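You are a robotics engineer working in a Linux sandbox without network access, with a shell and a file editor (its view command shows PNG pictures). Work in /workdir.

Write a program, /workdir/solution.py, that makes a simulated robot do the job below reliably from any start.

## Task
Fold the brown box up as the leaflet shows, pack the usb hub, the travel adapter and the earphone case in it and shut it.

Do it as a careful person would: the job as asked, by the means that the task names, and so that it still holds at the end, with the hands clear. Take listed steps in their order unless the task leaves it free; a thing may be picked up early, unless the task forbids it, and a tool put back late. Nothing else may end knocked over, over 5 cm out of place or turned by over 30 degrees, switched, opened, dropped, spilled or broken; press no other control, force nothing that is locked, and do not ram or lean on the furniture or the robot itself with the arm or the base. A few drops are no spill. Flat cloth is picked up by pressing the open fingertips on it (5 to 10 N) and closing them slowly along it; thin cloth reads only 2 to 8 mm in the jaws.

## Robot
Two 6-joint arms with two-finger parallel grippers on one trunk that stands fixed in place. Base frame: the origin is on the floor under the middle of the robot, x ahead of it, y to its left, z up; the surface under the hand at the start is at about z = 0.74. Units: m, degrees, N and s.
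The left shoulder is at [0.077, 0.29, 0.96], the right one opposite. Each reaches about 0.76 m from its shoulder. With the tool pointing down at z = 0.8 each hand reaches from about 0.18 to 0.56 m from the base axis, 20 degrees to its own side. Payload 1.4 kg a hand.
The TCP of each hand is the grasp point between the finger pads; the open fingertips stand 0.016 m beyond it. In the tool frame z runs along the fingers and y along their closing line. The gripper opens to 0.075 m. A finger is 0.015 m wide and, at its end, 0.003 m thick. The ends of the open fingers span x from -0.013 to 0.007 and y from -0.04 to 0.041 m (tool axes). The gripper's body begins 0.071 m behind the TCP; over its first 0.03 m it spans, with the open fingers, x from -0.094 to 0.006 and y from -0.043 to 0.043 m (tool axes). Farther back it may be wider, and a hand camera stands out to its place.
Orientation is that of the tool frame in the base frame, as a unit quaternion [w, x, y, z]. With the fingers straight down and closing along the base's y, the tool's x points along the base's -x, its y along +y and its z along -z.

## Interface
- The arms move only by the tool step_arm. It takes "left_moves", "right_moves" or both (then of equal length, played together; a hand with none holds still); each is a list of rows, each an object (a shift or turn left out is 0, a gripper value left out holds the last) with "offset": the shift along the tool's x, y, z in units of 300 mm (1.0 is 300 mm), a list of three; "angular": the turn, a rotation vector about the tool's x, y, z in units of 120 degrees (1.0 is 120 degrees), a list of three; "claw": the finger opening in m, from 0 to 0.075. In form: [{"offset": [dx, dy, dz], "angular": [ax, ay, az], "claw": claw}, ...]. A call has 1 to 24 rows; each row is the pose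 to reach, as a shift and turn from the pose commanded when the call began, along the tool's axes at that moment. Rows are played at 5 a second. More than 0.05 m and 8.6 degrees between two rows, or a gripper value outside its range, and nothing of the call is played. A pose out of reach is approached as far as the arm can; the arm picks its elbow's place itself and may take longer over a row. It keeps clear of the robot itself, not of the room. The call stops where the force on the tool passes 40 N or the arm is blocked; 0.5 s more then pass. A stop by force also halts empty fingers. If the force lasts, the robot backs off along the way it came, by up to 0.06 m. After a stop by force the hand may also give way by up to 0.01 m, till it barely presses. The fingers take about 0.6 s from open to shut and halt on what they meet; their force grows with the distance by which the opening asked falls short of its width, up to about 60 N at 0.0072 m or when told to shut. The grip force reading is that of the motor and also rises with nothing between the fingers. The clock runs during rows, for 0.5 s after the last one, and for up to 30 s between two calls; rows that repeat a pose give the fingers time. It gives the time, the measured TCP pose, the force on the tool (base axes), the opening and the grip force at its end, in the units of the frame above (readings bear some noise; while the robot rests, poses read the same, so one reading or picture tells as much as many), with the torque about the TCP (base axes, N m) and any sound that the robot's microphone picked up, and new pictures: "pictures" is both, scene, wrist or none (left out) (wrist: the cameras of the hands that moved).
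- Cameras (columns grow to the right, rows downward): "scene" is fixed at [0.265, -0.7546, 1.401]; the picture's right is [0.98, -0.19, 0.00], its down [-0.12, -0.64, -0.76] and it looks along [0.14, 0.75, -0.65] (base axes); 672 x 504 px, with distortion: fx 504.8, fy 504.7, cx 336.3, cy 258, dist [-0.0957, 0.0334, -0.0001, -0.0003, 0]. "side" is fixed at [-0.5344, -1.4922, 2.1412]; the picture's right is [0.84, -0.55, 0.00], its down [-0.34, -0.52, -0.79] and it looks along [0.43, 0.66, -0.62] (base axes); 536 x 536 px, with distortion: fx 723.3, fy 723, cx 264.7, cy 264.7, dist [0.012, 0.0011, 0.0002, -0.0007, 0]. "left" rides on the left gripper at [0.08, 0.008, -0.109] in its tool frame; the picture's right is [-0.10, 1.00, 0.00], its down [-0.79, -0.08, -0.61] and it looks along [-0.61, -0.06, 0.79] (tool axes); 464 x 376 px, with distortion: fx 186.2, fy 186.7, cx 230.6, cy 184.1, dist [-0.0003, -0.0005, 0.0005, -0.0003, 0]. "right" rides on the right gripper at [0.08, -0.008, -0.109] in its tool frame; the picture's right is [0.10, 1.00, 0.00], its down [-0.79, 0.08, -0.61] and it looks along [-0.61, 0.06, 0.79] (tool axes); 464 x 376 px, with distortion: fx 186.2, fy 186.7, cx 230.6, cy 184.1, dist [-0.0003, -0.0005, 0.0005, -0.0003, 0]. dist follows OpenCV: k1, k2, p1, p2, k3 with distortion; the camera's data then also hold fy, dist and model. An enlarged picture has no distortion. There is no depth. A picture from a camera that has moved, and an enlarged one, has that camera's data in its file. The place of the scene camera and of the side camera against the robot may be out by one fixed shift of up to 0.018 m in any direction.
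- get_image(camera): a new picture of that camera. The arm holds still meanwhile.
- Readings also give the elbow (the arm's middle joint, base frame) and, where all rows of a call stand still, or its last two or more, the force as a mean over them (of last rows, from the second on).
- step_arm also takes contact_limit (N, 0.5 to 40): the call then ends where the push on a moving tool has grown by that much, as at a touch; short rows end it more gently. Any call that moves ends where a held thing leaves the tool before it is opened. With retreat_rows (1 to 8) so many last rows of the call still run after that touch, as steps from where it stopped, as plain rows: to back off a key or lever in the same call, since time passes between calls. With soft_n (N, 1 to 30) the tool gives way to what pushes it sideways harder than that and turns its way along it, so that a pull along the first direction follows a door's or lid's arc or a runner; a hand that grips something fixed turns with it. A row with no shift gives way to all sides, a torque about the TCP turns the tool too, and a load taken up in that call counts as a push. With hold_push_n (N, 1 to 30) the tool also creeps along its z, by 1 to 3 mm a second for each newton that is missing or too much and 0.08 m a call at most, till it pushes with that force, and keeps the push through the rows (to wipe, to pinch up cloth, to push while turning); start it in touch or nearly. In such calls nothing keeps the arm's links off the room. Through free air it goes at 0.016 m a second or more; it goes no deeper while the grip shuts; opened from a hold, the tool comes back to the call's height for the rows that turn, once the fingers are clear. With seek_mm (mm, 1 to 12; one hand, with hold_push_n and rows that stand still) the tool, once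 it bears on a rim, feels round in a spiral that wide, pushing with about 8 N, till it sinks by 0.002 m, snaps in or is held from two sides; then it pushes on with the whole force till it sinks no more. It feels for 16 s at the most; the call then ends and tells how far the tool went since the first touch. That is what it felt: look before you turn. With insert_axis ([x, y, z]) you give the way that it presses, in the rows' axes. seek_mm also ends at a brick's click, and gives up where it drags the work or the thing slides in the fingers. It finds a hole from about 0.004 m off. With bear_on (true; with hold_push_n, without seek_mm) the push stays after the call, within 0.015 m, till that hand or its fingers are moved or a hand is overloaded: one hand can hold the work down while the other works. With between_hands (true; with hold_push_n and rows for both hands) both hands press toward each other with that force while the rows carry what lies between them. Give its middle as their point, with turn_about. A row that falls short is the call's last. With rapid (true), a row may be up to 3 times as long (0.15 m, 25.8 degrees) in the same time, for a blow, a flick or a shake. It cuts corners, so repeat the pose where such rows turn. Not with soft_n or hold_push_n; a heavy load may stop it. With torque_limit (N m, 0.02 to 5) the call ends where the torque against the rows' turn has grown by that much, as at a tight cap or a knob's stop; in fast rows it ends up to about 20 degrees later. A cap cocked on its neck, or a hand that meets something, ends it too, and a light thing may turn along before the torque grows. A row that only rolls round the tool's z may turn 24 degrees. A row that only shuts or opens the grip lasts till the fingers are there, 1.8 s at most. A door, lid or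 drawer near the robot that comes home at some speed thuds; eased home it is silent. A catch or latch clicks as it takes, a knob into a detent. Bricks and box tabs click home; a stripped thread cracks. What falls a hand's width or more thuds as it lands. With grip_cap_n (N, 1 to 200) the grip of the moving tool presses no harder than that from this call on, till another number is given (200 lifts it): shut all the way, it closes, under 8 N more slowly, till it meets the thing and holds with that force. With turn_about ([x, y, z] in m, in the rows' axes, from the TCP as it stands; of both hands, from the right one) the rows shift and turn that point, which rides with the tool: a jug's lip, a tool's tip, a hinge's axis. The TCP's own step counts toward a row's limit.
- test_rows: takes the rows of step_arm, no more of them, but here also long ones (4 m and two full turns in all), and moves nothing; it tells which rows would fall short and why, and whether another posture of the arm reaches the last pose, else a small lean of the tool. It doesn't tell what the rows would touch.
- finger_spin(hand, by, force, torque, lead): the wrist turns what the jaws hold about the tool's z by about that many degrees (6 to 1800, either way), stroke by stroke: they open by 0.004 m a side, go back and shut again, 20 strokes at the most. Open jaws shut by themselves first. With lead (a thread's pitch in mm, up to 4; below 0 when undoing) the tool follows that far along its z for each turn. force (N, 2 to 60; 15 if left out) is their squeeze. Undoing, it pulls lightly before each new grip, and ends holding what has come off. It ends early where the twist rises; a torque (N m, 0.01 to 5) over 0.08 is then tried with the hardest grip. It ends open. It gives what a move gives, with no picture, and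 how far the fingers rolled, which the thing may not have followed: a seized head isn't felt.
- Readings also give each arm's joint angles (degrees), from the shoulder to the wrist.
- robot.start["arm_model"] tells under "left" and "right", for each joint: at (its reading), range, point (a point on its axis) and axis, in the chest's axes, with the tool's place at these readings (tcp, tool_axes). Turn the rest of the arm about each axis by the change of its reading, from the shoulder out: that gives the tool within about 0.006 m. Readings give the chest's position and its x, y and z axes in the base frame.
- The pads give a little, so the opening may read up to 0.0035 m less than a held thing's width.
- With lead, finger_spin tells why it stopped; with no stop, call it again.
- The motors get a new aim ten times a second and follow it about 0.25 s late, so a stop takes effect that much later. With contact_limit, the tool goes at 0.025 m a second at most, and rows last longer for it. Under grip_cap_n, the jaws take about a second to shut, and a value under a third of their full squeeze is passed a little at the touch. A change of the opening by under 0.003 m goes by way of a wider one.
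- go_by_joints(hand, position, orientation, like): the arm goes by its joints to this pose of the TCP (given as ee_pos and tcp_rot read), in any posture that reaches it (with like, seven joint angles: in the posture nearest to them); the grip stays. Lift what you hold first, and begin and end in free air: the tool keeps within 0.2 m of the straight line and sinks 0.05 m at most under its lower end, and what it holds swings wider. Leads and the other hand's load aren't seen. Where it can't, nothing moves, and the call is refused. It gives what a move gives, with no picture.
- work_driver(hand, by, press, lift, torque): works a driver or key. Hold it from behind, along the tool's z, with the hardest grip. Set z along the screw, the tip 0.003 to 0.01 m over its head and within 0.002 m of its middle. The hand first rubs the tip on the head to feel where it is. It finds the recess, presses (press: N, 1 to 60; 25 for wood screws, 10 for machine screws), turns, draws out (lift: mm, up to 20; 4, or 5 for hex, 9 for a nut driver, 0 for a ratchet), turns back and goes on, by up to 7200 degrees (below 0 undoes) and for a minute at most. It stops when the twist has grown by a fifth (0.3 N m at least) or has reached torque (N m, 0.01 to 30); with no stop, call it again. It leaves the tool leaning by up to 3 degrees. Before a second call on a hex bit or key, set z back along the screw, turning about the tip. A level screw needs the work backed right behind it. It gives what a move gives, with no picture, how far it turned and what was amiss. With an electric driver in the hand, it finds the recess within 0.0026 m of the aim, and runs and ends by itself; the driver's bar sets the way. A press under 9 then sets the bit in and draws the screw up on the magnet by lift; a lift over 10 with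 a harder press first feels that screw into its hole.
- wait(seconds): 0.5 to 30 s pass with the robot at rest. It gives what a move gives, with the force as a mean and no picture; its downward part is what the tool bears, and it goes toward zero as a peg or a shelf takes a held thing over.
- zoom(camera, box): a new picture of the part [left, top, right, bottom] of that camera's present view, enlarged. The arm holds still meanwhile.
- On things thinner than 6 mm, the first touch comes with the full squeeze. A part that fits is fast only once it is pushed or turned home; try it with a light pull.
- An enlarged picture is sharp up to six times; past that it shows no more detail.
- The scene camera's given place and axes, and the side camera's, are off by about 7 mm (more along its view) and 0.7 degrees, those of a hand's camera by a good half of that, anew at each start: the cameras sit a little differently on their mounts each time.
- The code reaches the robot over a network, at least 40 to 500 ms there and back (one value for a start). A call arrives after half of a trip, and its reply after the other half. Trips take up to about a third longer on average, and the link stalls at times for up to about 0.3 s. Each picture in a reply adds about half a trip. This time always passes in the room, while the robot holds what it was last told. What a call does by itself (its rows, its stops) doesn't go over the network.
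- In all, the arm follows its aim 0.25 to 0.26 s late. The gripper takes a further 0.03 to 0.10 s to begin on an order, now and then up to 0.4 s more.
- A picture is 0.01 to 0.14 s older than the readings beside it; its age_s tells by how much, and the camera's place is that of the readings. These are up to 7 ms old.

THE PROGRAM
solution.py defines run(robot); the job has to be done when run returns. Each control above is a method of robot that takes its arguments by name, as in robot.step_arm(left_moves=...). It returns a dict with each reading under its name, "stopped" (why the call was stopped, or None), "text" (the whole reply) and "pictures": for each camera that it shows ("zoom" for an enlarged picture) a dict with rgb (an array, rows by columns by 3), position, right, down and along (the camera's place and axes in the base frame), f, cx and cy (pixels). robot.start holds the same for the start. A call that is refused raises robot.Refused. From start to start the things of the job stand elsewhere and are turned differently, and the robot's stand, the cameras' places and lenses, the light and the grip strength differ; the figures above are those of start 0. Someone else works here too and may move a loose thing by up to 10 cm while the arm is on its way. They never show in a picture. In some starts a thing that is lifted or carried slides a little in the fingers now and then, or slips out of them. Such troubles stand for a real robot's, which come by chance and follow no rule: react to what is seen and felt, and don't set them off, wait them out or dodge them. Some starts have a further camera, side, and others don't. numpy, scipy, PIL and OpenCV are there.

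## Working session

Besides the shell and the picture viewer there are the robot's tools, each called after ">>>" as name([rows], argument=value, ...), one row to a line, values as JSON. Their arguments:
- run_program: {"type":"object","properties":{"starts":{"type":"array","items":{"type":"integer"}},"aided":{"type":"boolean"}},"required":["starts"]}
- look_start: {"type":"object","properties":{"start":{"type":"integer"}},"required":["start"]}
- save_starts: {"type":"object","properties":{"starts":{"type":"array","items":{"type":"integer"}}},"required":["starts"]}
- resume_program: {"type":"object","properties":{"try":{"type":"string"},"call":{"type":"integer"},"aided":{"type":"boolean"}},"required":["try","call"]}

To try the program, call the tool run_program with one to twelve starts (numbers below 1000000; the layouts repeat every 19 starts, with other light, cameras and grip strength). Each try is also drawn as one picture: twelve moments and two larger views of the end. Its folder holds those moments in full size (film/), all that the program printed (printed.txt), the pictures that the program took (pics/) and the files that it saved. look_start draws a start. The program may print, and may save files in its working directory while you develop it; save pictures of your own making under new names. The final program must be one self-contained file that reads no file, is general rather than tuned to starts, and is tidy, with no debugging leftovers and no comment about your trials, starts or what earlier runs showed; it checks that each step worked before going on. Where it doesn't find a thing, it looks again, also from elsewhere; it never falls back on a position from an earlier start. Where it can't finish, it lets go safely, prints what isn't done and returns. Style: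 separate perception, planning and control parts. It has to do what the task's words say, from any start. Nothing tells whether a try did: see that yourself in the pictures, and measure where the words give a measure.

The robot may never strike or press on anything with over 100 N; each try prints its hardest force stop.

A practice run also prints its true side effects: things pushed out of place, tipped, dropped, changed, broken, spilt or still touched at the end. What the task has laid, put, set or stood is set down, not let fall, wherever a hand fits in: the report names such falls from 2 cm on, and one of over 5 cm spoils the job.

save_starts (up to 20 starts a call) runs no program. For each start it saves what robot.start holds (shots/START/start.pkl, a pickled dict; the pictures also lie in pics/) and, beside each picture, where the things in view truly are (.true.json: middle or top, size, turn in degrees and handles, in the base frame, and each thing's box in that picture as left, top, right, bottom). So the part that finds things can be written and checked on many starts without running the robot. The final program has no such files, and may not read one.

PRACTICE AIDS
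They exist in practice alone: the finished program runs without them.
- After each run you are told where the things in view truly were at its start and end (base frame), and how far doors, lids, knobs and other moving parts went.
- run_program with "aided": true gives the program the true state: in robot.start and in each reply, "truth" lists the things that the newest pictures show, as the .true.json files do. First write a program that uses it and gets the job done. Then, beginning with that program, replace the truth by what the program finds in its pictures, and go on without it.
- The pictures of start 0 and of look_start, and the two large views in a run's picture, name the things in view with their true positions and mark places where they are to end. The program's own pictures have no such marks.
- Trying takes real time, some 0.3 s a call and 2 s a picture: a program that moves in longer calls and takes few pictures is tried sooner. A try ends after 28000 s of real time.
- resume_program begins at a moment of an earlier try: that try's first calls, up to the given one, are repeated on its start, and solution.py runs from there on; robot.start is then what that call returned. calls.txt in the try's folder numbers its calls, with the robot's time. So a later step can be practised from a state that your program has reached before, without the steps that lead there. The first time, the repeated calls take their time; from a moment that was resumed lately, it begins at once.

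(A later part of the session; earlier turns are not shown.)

```bash
cd /workdir; cat src/d_plan.py src/e_arms.py
```

```text
# ---------------------------------------------------------------- planning

WORK_AREA = prism(both_halves([(150, 235), (150, -365)]), 0)[0]
PARKING_STRIP = prism(both_halves([(100, 345), (100, 235)]), 0)[0]
STATION_X, DRAWN_IN, PUSHED_OUT = 0.388, vec(-0.028, 0, 0), vec(0.009, 0, 0)
FRONT_FLAT = {"front wall": 0, "wall top": 0, "inner wall": 15}, 6
FRONT_SPRUNG = {"front wall": 50, "wall top": 20, "inner wall": 55}, 13
FRONT_LOCKED = {"front wall": 90, "wall top": 78, "inner wall": 101}, 2
LID_RAISED = {"back wall": 38, "lid": -3}, 8
LID_SPRUNG = {"back wall": 52, "lid": 45, "flap": 62}, 10
LID_AJAR = {"back wall": 85, "lid": 72, "flap": 65}, 8
LID_SHUT = {"back wall": 88, "lid": 92, "flap": 86}, 5
READY_TO_PACK = {**FRONT_LOCKED[0], **LID_RAISED[0], "flap": 62,
                 **{end + " " + part: 90 for end in END.values() for part in ("side", "front ear", "back ear", "wing")}}
SLOTS = {"usb hub": (0, -36), "earphone case": (-31, 26), "travel adapter": (35, 26)}

Grasp = namedtuple("Grasp", "hand pose width opening")
Transfer = namedtuple("Transfer", "grasp goal foot")


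def look_pose(hand, x, y, z, yaw, lean):
    """A fingertip pose of the left hand, or its mirror image for the right one."""
    return Pose(vec(x, SIDE[hand] * y, z), rz(SIDE[hand] * yaw) @ ry(-lean) @ DOWN)


SURVEY = [{h: look_pose(h, *view) for h, view in zip(HANDS, pair)} for pair in [
    ((0.30, 0.17, 0.95, 0, 0), (0.30, 0.17, 0.95, 0, 0)), ((0.43, 0.32, 0.92, 20, 22), (0.40, 0.03, 0.90, -70, 12)),
    ((0.43, 0.20, 0.91, 0, 25), (0.45, 0.12, 0.90, -15, 25)), ((0.45, 0.06, 0.90, -25, 25), (0.44, 0.28, 0.91, 0, 25)),
    ((0.38, 0.06, 0.89, -80, 12), (0.40, 0.36, 0.92, 30, 15)), ((0.38, 0.17, 0.89, 60, 0), (0.36, 0.20, 0.89, -110, 0)),
    ((0.32, 0.20, 0.89, -120, 0), (0.38, 0.17, 0.89, 60, 0))]]

# Places (box frame), leans about x and turns of both hands that are like those of the folding.
WORK_VIEWS = [(((100, 70, 75), 0, -90), ((90, -260, 75), 30, 90)), (((-50, 50, 75), -22, -90), ((-50, -250, 75), 0, 90)),
              (((85, 50, 75), -38, -90), ((0, -310, 70), 5, 0)), (((0, 60, 80), -50, 0), ((0, -230, 85), 45, 0)),
              (((0, 200, 75), -30, 0), ((85, -50, 75), 38, 90)), (((0, 160, 70), 0, 0), ((-30, -70, 80), 35, 90)),
              (((70, 120, 75), -20, 60), ((70, -120, 75), 20, -60)), (((-40, 110, 75), -25, 60), ((-40, -110, 75), 25, -60))]

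# Places (box frame) and turns of the left hand from which a side's angle shows: a small one, and one near the upright.
SIDE_VIEWS = {1: 2 * [((60, 20, 75), rz(45) @ DOWN)], -1: [((-90, 0, 75), DOWN), ((-40, 0, 75), rz(45) @ DOWN)]}


def heading(R):
    """The turn of a tool about the upright, in degrees from the one that has its camera toward the robot."""
    M = R @ DOWN
    return np.degrees(np.arctan2(M[1, 0] - M[0, 1], M[0, 0] + M[1, 1]))


def between(a, b, step=0.03):
    """Poses from a to b. The wrist turns the way that it can: never through the backward heading."""
    turn = heading(b.R) - heading(a.R)
    level = Pose(b.p, rz(-turn) @ b.R)
    n = 1 + int(max(np.linalg.norm(b.p - a.p) / step, abs(turn) / 7, a.gap(level)[1] / 7))
    return [Pose(a.toward(level, t).p, rz(turn * t) @ a.toward(level, t).R) for t in np.linspace(0, 1, n + 1)]


@cache
def gripper_points(opening):
    """Points on the outside of the hand, from the middle of the fingertips."""
    points = []
    for back in (0, 7, 14, 21, 28, 36, 45, 55, 70):
        low, high = np.interp(back, (0, 30, 42, 55), (-6.5, -38, -62, -104)), np.interp(back, (0, 55), (6.5, 11))
        thick = np.interp(back, (0, 15, 30, 50, 55), (2, 6, 10, 20, 26))
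        points += [(x, k * (opening * 500 + y), -back) for x in np.linspace(low, high, int((high - low) / 9) + 2)
                   for y in (0, thick) for k in (-1, 1)]
    points += [(x, y, -83) for x in range(-100, 11, 10) for y in range(-50, 51, 10)]
    points += [(x, y, -back) for x, back in ((35, 112), (50, 112), (65, 110), (80, 108), (95, 108), (110, 120))
               for y in (-24, -8, 8, 24)]
    points += [(38 * np.cos(a), 38 * np.sin(a), -back) for a in np.arange(0, 6.2, 0.4) for back in (120, 160, 200, 250)]
    return np.array(points) * MM


class Relief:
    """How high the things on the table stand, each taken to be wider by a margin."""

    def __init__(self, table, box, items, margin):
        self.table, heights = table, table.heights.copy()
        for name, pose in box.poses().items():
            if name:
                skin = pose(PANELS[name].skin)
                np.maximum.at(heights, table.cells(skin), (skin[:, 2] - TABLE_Z).astype(np.float32))
        for item in items:
            heights = np.maximum(heights, table.cover([item.block]) * np.float32(item.foot + item.size[2] * MM))
        size = 2 * round(margin / table.CELL) + 1
        self.heights = cv2.dilate(heights, cv2.getStructuringElement(cv2.MORPH_ELLIPSE, (size, size)))

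    def room(self, points):
        return (points[:, 2] - TABLE_Z - self.heights[self.table.cells(points)]).min()

    def over(self, poses, points, gap):
        """These poses of a body, raised to one arch that keeps its points this far over everything."""
        need = np.array([pose.p[2] + max(0, gap - self.room(pose(points))) for pose in poses])
        need = np.max([need, np.r_[need[1:], 0], np.r_[0, need[:-1]]], 0)
        arch = np.minimum(np.maximum.accumulate(need), np.maximum.accumulate(need[::-1])[::-1])
        return [Pose(np.r_[pose.p[:2], z], pose.R) for pose, z in zip(poses, arch)]


def choose_station(table):
    """Where to fold the box: square to the robot, with room for the hands and, beside it, for the items."""
    def cost(y):
        taken = [(table.cover([on_table(STATION_X, y, 0)(area)]) > table.free).sum() for area in (WORK_AREA, PARKING_STRIP)]
        return abs(y - 0.05) + 3e-4 * taken[0] + 5e-5 * taken[1]
    return vec(STATION_X, min(np.arange(0.02, 0.101, 0.005), key=cost), 0)


def keep_clear(table, box, station):
    """The part of the table that the blank passes over on its way to the station, and that the work there takes."""
    goal = np.r_[station + DRAWN_IN, box.state[3:]]
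    swept = table.cover([s for t in np.linspace(0, 1, 12) for s in box.solids(box.state + (goal - box.state) * t)])
    return cv2.dilate(swept, np.ones((9, 9))) | table.cover([on_table(*station)(WORK_AREA)])


def is_packed(item, box):
    corners = box.frame.inv()(item.block)
    return np.abs(corners[:, :2]).max() < 0.074 and np.abs(corners[:, :2].mean(0)).max() < 0.055


def carry(item, move, relief):
    """The fingertips' way with the item, as low as what stands between allows."""
    points = np.vstack([gripper_points(move.grasp.width), move.grasp.pose.inv()(item.sole)])
    ends = [frame * move.grasp.pose for frame in (item.frame, on_table(*move.goal, move.foot))]
    return relief.over(between(*ends, 0.02), points, 0.013) + ends[1:]


class Planner:
    """Chooses grasps, and places to put the items."""

    def __init__(self, models, table, items, station):
        self.models, self.table, self.items, self.ready = models, table, items, Box(*station)
        for crease, angle in READY_TO_PACK.items():
            self.ready.expect(crease, angle, 1)

    def outward(self, hand, point):
        return np.r_[point[:2] - self.models[hand].points[0][:2], 0]

    def leaning(self, hand, *points):
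        """The tool down, leaning as far as it must to get at these points."""
        out = max((self.outward(hand, p) for p in points), key=np.linalg.norm)
        lean = np.clip((np.linalg.norm(out) - 0.42) / 0.25, 0, 0.7)
        return rot(cross(unit(out), UP) * lean) @ DOWN

    def view(self, point, swing=0):
        """A hand and its pose to look at a point from, straight on or swung round it."""
        hand = "left" if point[1] > 0 else "right"
        out = self.outward(hand, point)
        way = rz(swing) @ unit(out)
        spot = np.r_[point[:2], TABLE_Z + 0.13] - 0.05 * way
        spot[:2] = np.clip(spot[:2], (0.3, -0.45), (0.5, 0.42))
        R = self.leaning(hand, spot + 0.04 * way) @ DOWN @ rz(np.degrees(np.arctan2(way[1], way[0]))) @ DOWN
        return hand, Pose(spot, R)

    def fits(self, hand, pose, points, relief):
        if np.linalg.norm(self.outward(hand, pose(vec(0, 0, -0.25)))) > 0.5:
            return False
        points, model = pose(points), self.models[hand]
        return (points[:, 0].min() > 0.19 and relief.room(points) > 0 and model.reaches(pose)
                and model.reaches(pose.shifted(0.05 * UP), 0.05))

    def grasps(self, item, relief, askew, hands):
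        """The ways to take the item as it lies, the best ones first. Askew ones turn it as the jaws shut."""
        ways = [(lean / 20 + abs(twist) / 5 + abs(roll) / 3 + (gap < 20) + (turn % 180 > 0), turn, lean, twist, roll, gap)
                for turn in ((0, 90, 180, 270) if item.size[0] < 55 else (0, 180)) for lean in (0, 10, 18, 25, 32, 39, 46)
                for twist in ((0, -12, 12, -24, 24) if askew else (0,)) for roll in ((0, -9, 9) if askew else (0,))
                for gap in (26, 17)]
        for _, turn, lean, twist, roll, gap in sorted(ways):
            width = item.size[0 if turn % 180 else 1]
            opening = min(75, width + gap + abs(twist))
            R = rz(turn + twist) @ ry(-lean) @ rx(roll) @ DOWN
            height = 4.5 + 6.5 * abs(R[2, 0]) + opening / 2 * abs(R[2, 1])
            pose = Pose((item.size[2] / 2 * UP + R[:, 2] * (height - item.size[2] / 2) / R[2, 2]) * MM, R)
            points = gripper_points(opening * MM)
            for hand in sorted(hands, key=lambda h: np.linalg.norm(self.outward(h, item.state))):
                if self.fits(hand, item.frame * pose, points, relief):
                    yield Grasp(hand, pose, width * MM, opening * MM)

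    def transfers(self, item, box, goals, foot, askew=True, highest=0.11):
        """The grasps and goals (a function of the hand) that go together, the best ones first."""
        others = [i for i in self.items if i is not item]
        whole, without, wide = (Relief(self.table, box, things, margin)
                                for things, margin in ((self.items, 0.005), (others, 0.005), (others, 0.01)))
        goals, tried = {h: goals(h) for h in HANDS}, {h: 0 for h in HANDS}
        for grasp in self.grasps(item, whole, askew, [h for h in HANDS if len(goals[h])]):
            hand, points = grasp.hand, gripper_points(grasp.width + 0.012)
            tried[hand] += 1
            fitting = (g for g in goals[hand] if self.fits(hand, on_table(*g, foot) * grasp.pose, points, without))
            for goal in islice(fitting, 3 if tried[hand] < 16 else 0):
                move = Transfer(grasp, goal, foot)
                if all(p.p[2] < TABLE_Z + highest and self.models[hand].reaches(p, 0.05)
                       for p in carry(item, move, wide)[::2]):
                    yield move

    def first(self, item, moves, then):
        """The first of some moves after which there is a next one."""
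        state, foot = item.state, item.foot
        for move in islice(moves, 10):
            item.state, item.foot = move.goal, move.foot
            onward = then()
            item.state, item.foot = state, foot
            if onward:
                return move
        return None

    def packing(self, item, box, highest=0.11):
        """A move of the item into the box: to its slot, or where there is room if that is taken."""
        relief = Relief(self.table, box, [i for i in self.items if i is not item], 0.005)
        spots = sorted(((x, y) for x in range(-43, 44, 4) for y in range(-42, 43, 4)),
                       key=lambda s: np.linalg.norm(vec(*s) - SLOTS[item.name]))
        for near in (spots[:13], spots[::3]):
            goals = [np.r_[box.frame(vec(x, y, 0) * MM)[:2], box.state[2] + turn] for x, y in near
                     for turn in (0, 180, 90, 270)[:4 if item.size[0] < 55 or len(near) > 13 else 2]]
            goals = [g for g in goals if relief.room(on_table(*g, 0.005)(item.sole)) > 0
                     and np.abs(box.frame.inv()(on_table(*g)(item.sole))).max() < 0.0665]
            if goals:
                return next(self.transfers(item, box, lambda hand: goals, 0.003, False, highest), None)
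        return None

    def bare_places(self, item, blocked, least_y):
        """For each hand, the places for the item on the bare table outside the blocked part, the handiest first."""
        table = self.table
        taken = blocked | cv2.dilate(table.cover([i.block for i in self.items if i is not item]), np.ones((21, 21)))
        room = cv2.distanceTransform((table.free > taken).view(np.uint8), cv2.DIST_L2, 3) * table.CELL
        places = np.array([(x, y, 0) for x in np.arange(0.27, 0.63, 0.01) for y in np.arange(least_y, 0.5, 0.01)])
        places = places[room[table.cells(places)] > 0.02]
        turns = range(0, 360, 20)
        spots = np.vstack([places + (0, 0, turn) for turn in turns])
        slack = np.concatenate([room[table.cells(places[:, None] + item.sole @ rz(turn).T)].min(1) for turn in turns])
        spots, slack = spots[slack > 0.006], slack[slack > 0.006]

        def goals(hand):
            out = spots[:, :2] - self.models[hand].points[0][:2]
            far = np.linalg.norm(out, axis=1)
            across = np.abs(np.sin(np.radians(spots[:, 2]) - np.arctan2(out[:, 1], out[:, 0])))
            cost = (np.maximum(far - 0.44, 0) + np.maximum(0.3 - far, 0) - 3 * np.minimum(slack, 0.02) + 0.05 * across
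                    + 0.1 * np.linalg.norm(spots[:, :2] - item.state[:2], axis=1))
            order = np.argsort(cost)
            order = order[far[order] < 0.56]
            return spots[np.r_[order[:40], order[40:1200:13]]]
        return goals

    def stowing(self, item, box, blocked):
        """A move of the item to a place beyond the front wall, from where the way into the box is short and low."""
        moves = self.transfers(item, box, self.bare_places(item, blocked, 0.1), 0.0)
        return self.first(item, moves, lambda: self.packing(item, self.ready))

    def handing_over(self, item, box, blocked):
        """A move of the item to a place between the hands, from where it can be stowed."""
        relief = Relief(self.table, box, [i for i in self.items if i is not item], 0.02)
        spots = [vec(x, y, turn) for x in np.arange(0.36, 0.53, 0.02) for y in np.arange(-0.1, 0.13, 0.02)
                 for turn in (0, 180, 90, 270)]
        spots = [s for s in spots if relief.room(on_table(*s, 0.005)(item.sole)) > 0
                 and np.abs(box.frame.inv()(on_table(*s).p)).max() > 0.08]
        spots.sort(key=lambda s: max(np.linalg.norm(self.outward(h, s)) for h in HANDS) + abs(s[0] - 0.46))
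        if not len(self.bare_places(item, blocked, 0.1)("left")):
            return None
        moves = self.transfers(item, box, lambda hand: spots, 0.003)
        return self.first(item, moves, lambda: self.stowing(item, box, blocked))

    def clearing(self, item, box, blocked):
        """A move of the item to any place outside the blocked part."""
        return next(self.transfers(item, box, self.bare_places(item, blocked, -0.5), 0.0), None)


class Crease:
    """A crease in the box frame (mm): a point of it, the way out along its flat panel, that panel's length and width."""

    def __init__(self, name, point, out, length, width, normal=UP):
        self.name, self.point, self.out, self.normal = name, vec(*point), vec(*out), vec(*normal)
        self.length, self.width, self.axis = length, width, cross(out, normal)

    def turn(self, angle):
        return rot(self.axis * np.radians(angle))

    def along(self, angle):
        return self.turn(angle) @ self.out

    def face(self, angle):
        return self.turn(angle) @ self.normal

    def moment(self, angle):
        return crease_moment(self.width, angle)


def crease_moment(width, angle):
    """What a crease of this width takes (N mm) to be folded to this angle; past the first degrees it yields."""
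    return 1.1 * width * np.radians(np.interp(angle, (0, 8, 21, 45, 90, 137, 180), (0, 8, 15, 27, 46, 60, 70)))


KEPT = 0.64


def sprung(angle):
    """Where a crease springs back to from this angle."""
    return KEPT * (angle - 13)


def wall_point(wall, top, inner):
    """Where a leaning fingertip takes the inner wall near its edge, at these angles of the three creases (y, z in mm)."""
    angles = np.cumsum([wall, top, inner])
    along, off = np.interp(angles[2], (13, 55), (44.5, 40)), np.interp(angles[2], (13, 60), (9.4, 4.5))
    lengths, ways = vec(51.2, 6.7, along, off), np.radians(np.r_[angles, angles[2] - 90])
    return vec(86.6 + lengths @ np.cos(ways), max(2, 1.5 + lengths @ np.sin(ways)))


def lid_point(wall, lid, along, depth=0, x=0):
    """A point of the lid, or that far off its inner face, at these angles of back wall and lid (box frame, mm)."""
    w, t = np.radians([wall, wall + lid])
    return vec(x, -86.5 - 51 * np.cos(w) - along * np.cos(t) + depth * np.sin(t),
               1.5 + 51 * np.sin(w) + along * np.sin(t) + depth * np.cos(t))
# ---------------------------------------------------------------- control

FREE = np.zeros(6)


def wrench(force, lever=(0, 0, 0)):
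    """A force that acts at a lever from the middle of the fingertips."""
    return np.r_[force, cross(lever, force)]


class Trouble(Exception):
    """A step did not work."""


class Arms:
    """Moves both arms along paths of true fingertip poses, making up for the joints' friction."""

    LAG_UP = np.radians([0.60, 1.40, 1.10, 1.35, 1.35, 1.02])
    LAG_DOWN = np.radians([0.65, 1.70, 1.25, 1.45, 1.25, 1.02])
    PLAY = np.radians(0.15)
    STIFFNESS = vec(80, 80, 80, 10, 10, 10)

    def __init__(self, robot):
        self.robot, self.reply, self.clicks = robot, robot.start, 0
        chest = np.round(robot.start["chest position"], 3)
        self.model = {h: ArmModel(robot.start["arm_model"][h], chest) for h in HANDS}
        self.command = {h: self.motors(h) for h in HANDS}
        self.goal = dict(self.command)
        self.force = {h: FREE for h in HANDS}

    def motors(self, hand):
        r, m = self.reply, self.model[hand]
        read = Pose(r[hand + "_ee_pos"], from_quat(r[hand + "_tcp_rot"]))
        return m.solve(read, np.radians(np.array(r[hand + "_joint angles"])[JOINTS]), m.read_tcp)[0]

    def links(self, hand):
        """The joints' angles behind the gears' play."""
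        q = self.motors(hand)
        return q - self.PLAY * np.clip((self.command[hand] - q) / (0.6 * self.LAG_UP), -1, 1)

    def tip(self, hand):
        return self.model[hand].tip(self.links(hand))

    def aim(self, hand):
        return self.model[hand].tip(self.goal[hand])

    def width(self, hand):
        return self.reply[hand + "_width"]

    def take(self, reply):
        self.reply = reply
        self.clicks += sum(line.count("click") for line in reply["text"].split("\n") if line.startswith("heard"))
        return reply

    def anchor(self):
        """Make the commanded poses known ones: those at which the hands stand."""
        for _ in range(3):
            stops = []
            for h in HANDS:
                q = self.motors(h)
                tcp = self.model[h].read_tcp(q)
                self.command[h], self.goal[h], self.force[h] = q, q, FREE
                try:
                    reply = self.robot.go_by_joints(hand=h, position=tcp.p.tolist(), orientation=to_quat(tcp.R))
                except self.robot.Refused:
                    continue
                stops.append(self.take(reply)["stopped"])
            if not any(stops):
                return

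    def strain(self, hand, q, force):
        """How far the command has to lead the joints for the fingertips to exert this force and torque."""
        tcp, points, axes = self.model[hand].chain(q)
        return (np.cross(axes, tcp(TIP.p) - points) @ force[:3] + axes @ force[3:]) / self.STIFFNESS

    def firmest(self, hand):
        """The hardest push down that the soft joints give here before the arm counts as blocked."""
        q, model = self.goal[hand], self.model[hand]
        return 0.103 / model.read_tcp(q).gap(model.read_tcp(q + self.strain(hand, q, wrench(-UP))))[0]

    def commands(self, hand, path, forces, touching):
        at = self.goal[hand] if touching else self.links(hand)
        load = self.strain(hand, self.goal[hand], self.force[hand])
        command, out = self.command[hand] - load, []
        for q, force in zip(path, forces):
            moves = np.abs(q - at) > np.radians(0.12)
            lag = np.where(q > at, self.LAG_UP, -self.LAG_DOWN)
            if not out:
                out.append(np.where(moves, at + 0.85 * lag, command) + load)
            command, at = np.where(moves, q + lag, command), np.where(moves, q, at)
            out.append(command + self.strain(hand, q, force))
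        return out

    def spaced(self, targets):
        """Rows that lead from the present command through these ones, in steps that the arms accept."""
        rows = [{h: self.command[h] for h in targets[0]}]
        for b in targets:
            a = rows[-1]
            gaps = [self.model[h].read_tcp(a[h]).gap(self.model[h].read_tcp(b[h])) for h in b]
            n = int(max(max(d / 0.044, t / 7.8) for d, t in gaps)) + 1
            rows += [{h: a[h] + (b[h] - a[h]) * (k + 1) / n for h in b} for k in range(n)]
        return rows[1:]

    def send(self, targets, claw=None, carrying=False, **options):
        """Send joint commands as rows. A stop makes both hands forget their command, so both are set anew."""
        claw, rows = claw or {}, self.spaced(targets)
        while rows:
            part, moves = rows[:24], {}
            for h in part[0]:
                back = self.model[h].read_tcp(self.command[h]).inv()
                steps = [back * self.model[h].read_tcp(row[h]) for row in part]
                moves[h + "_moves"] = [{"offset": (s.p / 0.3).tolist(),
                                        "angular": (np.degrees(rotvec(s.R)) / 120).tolist(),
                                        **({"claw": claw[h]} if h in claw else {})} for s in steps]
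            reply = self.take(self.robot.step_arm(**moves, **options))
            self.command.update(part[-1])
            if not reply["stopped"] and "out of reach" not in reply["text"]:
                rows = rows[24:]
                continue
            before, goal, force = dict(self.command), dict(self.goal), dict(self.force)
            self.anchor()
            if carrying or "left the tool" not in (reply["stopped"] or ""):
                raise Trouble(reply["stopped"] or "a pose is out of reach")
            row = re.search(r"row (\d+)", reply["stopped"] + reply["text"])
            rest = rows[min(int(row[1]) if row else len(part), len(rows)) - 1:]
            rows, self.goal, self.force = self.spaced([{**before, **r} for r in rest]), goal, force

    def play(self, paths, forces, rest=1, touching=(), **options):
        """Run joint paths, one row a point."""
        todo = {h: self.commands(h, path, forces[h], h in touching or self.force[h].any()) for h, path in paths.items()}
        self.send([{h: c[min(i, len(c) - 1)] for h, c in todo.items()}
                   for i in range(max(map(len, todo.values())) + rest)], **options)
        for h in paths:
            self.goal[h], self.force[h] = paths[h][-1], forces[h][-1]

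    def follow(self, ways, step=0.02, turn=6.0, slack=0.005, **options):
        """Move fingertips through lists of poses, each alone or with the force to exert there.

        The lists of two hands are played in step."""
        ways = {h: [p if isinstance(p, tuple) else (p, FREE) for p in (w if isinstance(w, list) else [w])]
                for h, w in ways.items()}
        count = max(map(len, ways.values()))
        ways = {h: [(self.aim(h), self.force[h])] + w + [w[-1]] * (count - len(w)) for h, w in ways.items()}
        paths, forces = {h: [self.goal[h]] for h in ways}, {h: [] for h in ways}
        for i in range(count):
            legs = {h: w[i] + w[i + 1] for h, w in ways.items()}
            n = 1 + int(max(max(a.gap(b)[0] / step, a.gap(b)[1] / turn, np.linalg.norm(g - f) / 3)
                            for a, f, b, g in legs.values()))
            for h, (a, f, b, g) in legs.items():
                for t in np.arange(1, n + 1) / n:
                    q, miss = self.model[h].solve(a.toward(b, t), paths[h][-1], margin=0.05)
                    if miss > slack:
                        raise Trouble("a pose is out of the %s arm's reach" % h)
                    paths[h].append(q)
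                    forces[h].append(f + (g - f) * t)
        self.play({h: p[1:] for h, p in paths.items()}, forces, **options)

    def settle(self, hand, within=0.0012, tries=3, **options):
        """Take out what friction has left of the last free move."""
        for _ in range(tries):
            if self.tip(hand).gap(self.aim(hand))[0] < within:
                return
            miss = np.clip(self.goal[hand] - self.links(hand), -0.02, 0.02)
            lag = np.where(miss > 0, self.LAG_UP, -self.LAG_DOWN)
            ahead = self.command[hand] - self.links(hand)
            command = np.where(ahead * np.sign(miss) > 0.6 * np.abs(lag), self.command[hand] + miss,
                               self.goal[hand] + 0.9 * lag)
            command = np.where(np.abs(miss) > np.radians(0.12), command, self.command[hand])
            self.send([{hand: (self.command[hand] + command) / 2}, {hand: command}, {hand: command}], **options)

    def grip(self, hand, width, rows=4, **options):
        self.send([{hand: self.command[hand]}] * rows, claw={hand: width}, **options)

    def wait(self, seconds):
        self.take(self.robot.wait(seconds=seconds))
```

```bash
cd /workdir; cat src/f_work.py src/h_job.py
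```

```text
class Worker:
    """Looks at the things and moves them about. Places in the box frame are in mm."""

    def __init__(self, robot):
        self.robot, self.arms, self.table = robot, Arms(robot), TableMap()
        self.items, self.box, self.station, self.planner = [Item(*spec) for spec in ITEMS], None, None, None
        self.calibration = Calibration(self.arms.model)
        for hand, model in self.arms.model.items():
            shot = robot.start["pictures"][hand]
            camera = Pose(shot["position"], nearest_rotation(np.c_[shot["right"], shot["down"], shot["along"]]))
            model.mount = model.read_tcp(self.arms.motors(hand)).inv() * camera

    # free moves

    def pose(self, point, R):
        return self.box.frame * Pose(vec(*point) * MM, R)

    def push(self, force, lever=(0, 0, 0)):
        R = self.box.frame.R
        return wrench(R @ vec(*force), R @ vec(*lever) * MM)

    def finger(self, hand, toward=(0, 0, 0)):
        """Where the fingertips are, or the one on that side."""
        tip = self.box.frame.inv() * self.arms.tip(hand)
        return tip.p / MM + tip.R[:, 1] * np.sign(tip.R[:, 1] @ toward) * self.arms.width(hand) * 500

    def route(self, hand, goal, claw):
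        relief = Relief(self.table, self.box, self.items, 0.015)
        points = gripper_points(max(claw, self.arms.width(hand)))
        return relief.over(between(self.arms.aim(hand), goal, 0.036), points, 0.022)

    def travel(self, goals, claw=0.0):
        """Take hands straight up, over all that is in the way, and down to their goals."""
        arms, ways = self.arms, {h: self.route(h, goal, claw) for h, goal in goals.items()}
        low = {h: arms.aim(h) for h in goals if ways[h][0].p[2] > arms.aim(h).p[2] + 0.012}
        if low:
            arms.follow({h: [p, p.shifted(0.006 * UP), ways[h][0]] for h, p in low.items()}, 0.03, slack=0.02, rest=0)
        arms.follow({h: way[1:] for h, way in ways.items()}, 0.042, 7.5, slack=0.03, rest=2,
                    claw={h: claw for h in goals}, grip_cap_n=200)
        high = {h: goal for h, goal in goals.items() if arms.aim(h).gap(goal)[0] > 0.001}
        if high:
            arms.follow(high, slack=0.015, rest=2)

    def stand_by(self, *hands):
        """Take these hands out of the other's way."""
        goals = {h: look_pose(h, 0.3, 0.3, 0.93, 0, 0) for h in hands}
        goals = {h: goal for h, goal in goals.items() if self.arms.aim(h).gap(goal)[0] > 0.02}
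        if goals:
            self.travel(goals)

    def let_go(self):
        """Stop pressing, open the jaws a little and lift both hands clear."""
        arms = self.arms
        arms.anchor()
        for hand in HANDS:
            if arms.width(hand) > 0.001 and arms.reply[hand + "_gripper_force"] > 2:
                arms.grip(hand, min(0.075, arms.width(hand) + 0.014), grip_cap_n=200)
            tip = arms.aim(hand)
            if tip.p[2] < TABLE_Z + 0.12:
                arms.follow({hand: tip.shifted(-0.03 * tip.R[:, 2])}, slack=0.03)
        if self.planner:
            for hand in HANDS:
                self.stand_by(hand)

    def hold(self, hand, point, R, force=18, brace=(0, 0, 0)):
        """Pin the card down with the shut fingers, and lean against a push that is to come."""
        point = vec(*point)
        self.travel({hand: self.pose(point + 9 * UP, R)})
        down, pinned = -UP * min(force, self.arms.firmest(hand)), self.pose(point - UP, R)
        self.arms.follow({hand: [self.pose(point, R), (pinned, self.push(down)), (pinned, self.push(down + brace))]}, 0.005)

    # looking

    def picture(self, hand):
        shot = self.robot.get_image(camera=hand)["pictures"][hand]
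        return Picture(shot, hand, self.arms.links(hand), self.arms.width(hand), self.arms.model[hand])

    def floor(self, x, y):
        """The height that a thing at this place stands on."""
        poses, spot = self.box.poses(), self.table.cells(vec(x, y))
        flat = [poses[n](p.corners) for n, p in PANELS.items() if poses[n].R[2, 2] > 0.99]
        return 0.003 * self.table.cover(flat)[spot]

    def survey(self):
        """Look the table over: learn the arms' errors, and where the blank, the items and the bare table are."""
        self.arms.anchor()
        pictures, place = [], None
        for offset in (vec(0, 0, 0), vec(-0.03, 0, 0.03), vec(0, 0, -0.03)):
            fresh = []
            for views in SURVEY:
                self.arms.follow({h: between(self.arms.aim(h), view.shifted(offset), 0.04)[1:] for h, view in views.items()},
                                 0.042, 7.5, slack=0.03, claw={h: 0.0 for h in HANDS}, rest=3)
                fresh += [self.picture(h) for h in HANDS]
            pictures, place = fresh, self.calibration.learn(fresh)
            if place is not None:
                self.box = Box(*place)
                if all([find_item(item, pictures, self.floor) for item in self.items]):
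                    break
        else:
            raise Trouble("the blank or an item isn't to be seen")
        for picture in pictures:
            self.table.add(picture, [self.box] + self.items)
        self.table.finish([self.box] + self.items)
        self.station = choose_station(self.table)
        self.planner = Planner(self.arms.model, self.table, self.items, self.station)

    def refine(self):
        """Learn the arms' errors once more, in postures like those of the work."""
        pictures = []
        for views in WORK_VIEWS:
            self.travel({h: self.pose(p, rx(lean) @ rz(turn) @ DOWN) for h, (p, lean, turn) in zip(HANDS, views)})
            pictures += [self.picture(h) for h in HANDS]
        place = self.calibration.learn(pictures, self.box.state[:3])
        if place is not None:
            self.box = Box(*place)

    def look(self, hand):
        """Measure the box from where this hand is, or failing that from higher up."""
        self.box.loosen(0.006, 2.0)
        if track_box(self.box, self.picture(hand)):
            return
        start, claw = self.arms.aim(hand), round(self.arms.width(hand), 3)
        for height in (0.16, 0.21):
            self.travel({hand: look_pose(hand, 0.37, 0.2, TABLE_Z + height, -50, 8)})
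            if track_box(self.box, self.picture(hand)):
                self.travel({hand: start}, max(claw, 0.0))
                return self.box.loosen(0.002, 1.0)
        raise Trouble("the box isn't to be seen")

    def look_from(self, hand, point, R, claw=0.0):
        self.travel({hand: self.pose(point, R)}, claw)
        self.look(hand)

    def find(self, item):
        """Look for an item round where it was last, then all over the table."""
        views = [self.planner.view(item.state, swing) for swing in (0, 50, -50)]
        views += [(h, pair[h]) for pair in SURVEY[:5] for h in HANDS]
        pictures = []
        for hand, pose in views:
            self.stand_by(OTHER[hand])
            self.travel({hand: pose})
            pictures = pictures[-2:] + [self.picture(hand)]
            if len(pictures) > 1 and find_item(item, pictures, self.floor):
                return
        raise Trouble("the %s isn't to be seen" % item.name)

    # moving things

    def move_item(self, item, move):
        """Carry out a transfer. Wherever the item is afterwards, it has been seen there."""
        arms, (hand, grasp, width, opening) = self.arms, move.grasp
        self.stand_by(OTHER[hand])
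        planned = item.frame
        self.travel({hand: (planned * grasp).shifted(0.05 * UP)}, opening)
        if not confirm_item(item, [self.picture(hand)]):
            return self.find(item)
        shift, turn = planned.gap(item.frame)
        if shift > 0.01 or turn > 15:
            return
        try:
            arms.follow({hand: [(item.frame * grasp).shifted(0.035 * UP), item.frame * grasp]}, 0.012)
            arms.settle(hand, 0.002, 2)
            arms.grip(hand, 0.0, rows=7, grip_cap_n=30)
            if not width - 0.007 < arms.width(hand) < width + 0.011:
                raise Trouble("the grasp missed")
            way = carry(item, move, Relief(self.table, self.box, [i for i in self.items if i is not item], 0.01))
            above = way[-1].shifted(0.012 * UP)
            arms.follow({hand: way[:-1] + [above]}, 0.022, 7.5, slack=0.01, carrying=True)
            arms.settle(hand, 0.002, 1, carrying=True)
            arms.follow({hand: [way[-1], (way[-1].shifted(-0.001 * UP), wrench(-1.5 * UP))]}, 0.005, carrying=True)
            item.state, item.foot = move.goal, self.floor(*move.goal[:2])
            arms.grip(hand, min(0.075, arms.width(hand) + 0.013), grip_cap_n=200)
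            arms.follow({hand: [way[-1], way[-1].shifted(0.055 * UP)]}, slack=0.01, rest=2)
            if confirm_item(item, [self.picture(hand)]):
                return
        except Trouble:
            item.state = np.r_[arms.tip(hand).p[:2], item.state[2]]
            self.let_go()
        self.find(item)

    def drag(self, goal):
        """Two fingertips, pressed on the card, take the box along to the goal."""
        arms, start, down = self.arms, self.box.state[:3].copy(), 9
        frames = [on_table(*(start + (goal - start) * t)) for t in np.linspace(0, 1, 5)]
        lines = {"left": (10,) if self.box.angle("front wall") > 20 else (10, 60, 110), "right": (-180, -220, -270)}
        tracks, R = {}, {}
        for h in HANDS:
            tracks[h] = min(([f(vec(0, y, 2) * MM) for f in frames] for y in lines[h]),
                            key=lambda track: max(np.linalg.norm(self.planner.outward(h, p)) for p in track))
            R[h] = self.planner.leaning(h, *tracks[h])
        self.travel({h: Pose(tracks[h][0] + 0.01 * UP, R[h]) for h in HANDS})
        arms.follow({h: [Pose(tracks[h][0] + MM * UP, R[h]), (Pose(tracks[h][0], R[h]), wrench(-down * UP))]
                     for h in HANDS}, 0.005)
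        ways = {}
        for h, track in tracks.items():
            off, way = (arms.tip(h).p - track[0]) * (1, 1, 0), track[-1] - track[0]
            pull = wrench(0.45 * down * way / max(0.01, np.linalg.norm(way)) - down * UP)
            ways[h] = [(Pose(p + off, R[h]), pull) for p in track] + [(Pose(track[-1] + off, R[h]), wrench(-down * UP))]
        arms.follow(ways, 0.012)
        self.box.state[:3] = goal
        self.box.loosen(0.008, 3.0)
        lifted = {h: Pose(arms.tip(h).p, R[h]) for h in HANDS}
        arms.follow({h: [p, p.shifted(0.085 * UP)] for h, p in lifted.items()}, slack=0.02, rest=2)
        self.look("left")

    def place_box(self, goal, within=(0.01, 0.015, 4)):
        """See that the box lies at the goal, give or take so much."""
        for _ in range(5):
            if (np.abs(self.box.state[:3] - goal) < within).all():
                return
            self.drag(goal)
        raise Trouble("the box can't be put straight")
# ---------------------------------------------------------------- the job

class Job(Folder):
    """The steps of the leaflet and the packing; each is checked, and tried again if it hasn't worked."""

    def attempt(self, action, tries=3):
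        for left in range(tries - 1, -1, -1):
            try:
                return action()
            except Trouble:
                if not left:
                    raise
                self.let_go()

    def stow_items(self):
        """Put the items out of the blank's way and, as far as there is room, where they are handy for the packing."""
        plan = self.planner
        for _ in range(16):
            blocked = keep_clear(self.table, self.box, self.station)
            in_way = [i for i in self.items if (self.table.cover([i.block]) & blocked).any()]
            todo = in_way + [i for i in self.items if i not in in_way and not plan.packing(i, plan.ready)]
            moves = ((item, way(item, self.box, blocked)) for way, items in
                     ((plan.stowing, todo), (plan.handing_over, todo), (plan.clearing, in_way)) for item in items)
            item, move = next((pair for pair in moves if pair[1]), (None, None))
            if not move:
                break
            self.move_item(item, move)
        if in_way:
            raise Trouble("the %s can't be put aside" % in_way[0].name)

    def make_room(self):
        """Clear the place where the box is to be folded, and draw the blank there."""
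        self.stow_items()
        self.stand_by("right")
        self.look_from("left", (0, 60, 110), self.planner.leaning("left", self.box.frame(vec(0, 0.06, 0))))
        self.place_box(self.station + DRAWN_IN)
        self.stow_items()

    def start_inner_wall(self):
        """Lift the end of the front wall off the table, for a finger to get under it later."""
        self.prise("left", Crease("inner wall", (0, 144.5, 1.5), (0, 1, 0), 47.8, 156), DOWN, 11)

    def raise_side(self, k):
        crease = Crease(END[k] + " side", (k * 81.5, 40, 1.5), (k, 0, 0), 50, 167)

        def measure():
            low = self.box.angle(crease.name) < 65
            for end in () if low else ("front", "back"):
                self.box.expect("%s %s ear" % (END[k], end), -7, 12)
            self.stand_by("right")
            self.look_from("left", *SIDE_VIEWS[k][not low])
        self.place_box(self.station + (DRAWN_IN if k > 0 else PUSHED_OUT))
        self.prise("left", crease, rz(-90) @ DOWN, 16 - 2 * k, 1 - 2 * k, SIDE_VIEWS[k][0])
        self.fold("left", crease, ry(8 * k) @ rx(-22) @ rz(-90) @ DOWN, 85, 148,
                  ((-k * 50, -55, 3), rx(35) @ rz(90 + 20 * k) @ DOWN), measure, staged=True)

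    def fold_ear(self, k, hand):
        name = "%s %s ear" % (END[k], "front" if hand == "left" else "back")
        view = (-35 - 25 * k, SIDE[hand] * 30, 80), rz(SIDE[hand] * (30 * k - 90)) @ DOWN
        if self.box.cases:
            self.look_from(hand, *view)
        self.place_box(self.station, (0.012, 0.02, 5))
        self.stand_by(*HANDS)
        self.clamp(OTHER[hand], k)
        self.swing_ear(hand, k, name, 143 if hand == "left" else 153)
        self.arms.follow({OTHER[hand]: self.arms.aim(OTHER[hand])}, rest=0)
        self.arms.grip(OTHER[hand], 0.03, rows=3, grip_cap_n=200)
        self.stand_by(OTHER[hand])
        self.look_from(hand, *view)
        if self.box.angle(name) < 70:
            raise Trouble("the %s isn't folded in" % name)

    def front_is_locked(self):
        self.stand_by("right")
        self.look_from("left", (-20, 20, 110), ry(-20) @ DOWN)
        return self.box.angle("front wall") > 80 and self.box.angle("wall top") + self.box.angle("inner wall") > 160

    def lock_front(self):
        if self.front_is_locked():
            return
        self.place_box(self.station, (0.012, 0.02, 5))
        self.stand_by("right")
        self.look_from("left", (0, 170, 95), rx(-25) @ DOWN)
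        self.hold("right", (0, -56, 3), rx(35) @ rz(90) @ DOWN)
        self.arms.clicks = 0
        self.roll_wall()
        self.click_wall()
        if not self.front_is_locked():
            raise Trouble("the tabs haven't clicked")

    def fold_lid_part(self, k):
        """The near wing (-1), the flap (0) or the far wing (1)."""
        self.place_box(self.station, (0.012, 0.02, 5))
        holder = (0, -190, 3), rx(-42) @ DOWN
        if k:
            crease = Crease(END[k] + " wing", (k * 77.2, -250, 1.5), (k, 0, 0), 41.6, 147)
            self.prise("right", crease, rz(90) @ DOWN, 17, 1 - 2 * k)
            crease.point[1], R = -260, ry(8 * k) @ rx(30) @ rz(90) @ DOWN
            self.fold("right", crease, R, 86, 154, holder, partial(self.look_from, "right", (k * 30, -270, 80), R, 0.045))
        else:
            crease, R = Crease("flap", (0, -300.7, 1.5), (0, -1, 0), 40.3, 143), rx(10) @ DOWN
            self.prise("right", crease, DOWN, 17)
            self.fold("right", crease, R, 56, 107, holder, partial(self.look_from, "right", (0, -275, 80), R, 0.045))

    def raise_back_wall(self):
        for _ in range(3):
            self.stand_by("right")
            self.look_from("left", (0, 10, 150), rx(-30) @ rz(-80) @ DOWN)
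            if self.box.angle("back wall") > 25:
                return
            self.stand_by("left")
            self.place_box(self.station, (0.012, 0.02, 5))
            self.raise_back()
        raise Trouble("the back wall doesn't come up")

    def pack(self):
        plan = self.planner
        for _ in range(14):
            todo = [i for i in self.items if not is_packed(i, self.box)]
            if not todo:
                return
            blocked = cv2.dilate(self.table.cover(self.box.solids()), np.ones((33, 33)))
            ways = (plan.packing, partial(plan.packing, highest=0.2), partial(plan.stowing, blocked=blocked),
                    partial(plan.clearing, blocked=blocked))
            moves = ((item, way(item, self.box)) for way in ways for item in todo)
            item, move = next((pair for pair in moves if pair[1]), (None, None))
            if not move:
                raise Trouble("there is no way to take the " + todo[0].name)
            self.move_item(item, move)
        raise Trouble("the items don't stay in the box")

    def shut(self):
        for _ in range(3):
            self.stand_by("right")
            self.look_from("left", (0, 60, 170), rx(-20) @ rz(-60) @ DOWN)
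            if self.box.angle("back wall") + self.box.angle("lid") > 174:
                return
            self.close_lid()
            self.arms.wait(3)
        raise Trouble("the lid doesn't stay shut")

    def steps(self):
        steps = [("find the things", self.survey), ("make room", self.make_room), ("measure the blank", self.refine),
                 ("start the inner wall", self.start_inner_wall)]
        steps += [("raise the %s side" % END[k], partial(self.raise_side, k)) for k in (1, -1)]
        steps += [("fold in a %s ear" % END[k], partial(self.fold_ear, k, h)) for k in (1, -1) for h in HANDS]
        steps += [("lock the front wall", self.lock_front)]
        steps += [("fold the " + (END[k] + " wing" if k else "flap"), partial(self.fold_lid_part, k)) for k in (0, -1, 1)]
        return steps + [("raise the back wall", self.raise_back_wall), ("pack the items", self.pack),
                        ("shut the lid", self.shut), ("take the hands away", partial(self.stand_by, *HANDS))]


def run(robot):
    job = Job(robot)
    steps = job.steps()
    for i, (_, step) in enumerate(steps):
        try:
            job.attempt(step)
        except (Trouble, robot.Refused) as trouble:
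            print("Not done: %s (%s)." % (", ".join(name for name, _ in steps[i:]), trouble))
            with suppress(Trouble, robot.Refused):
                job.let_go()
            return
    print("The box is folded, packed and shut.")
```

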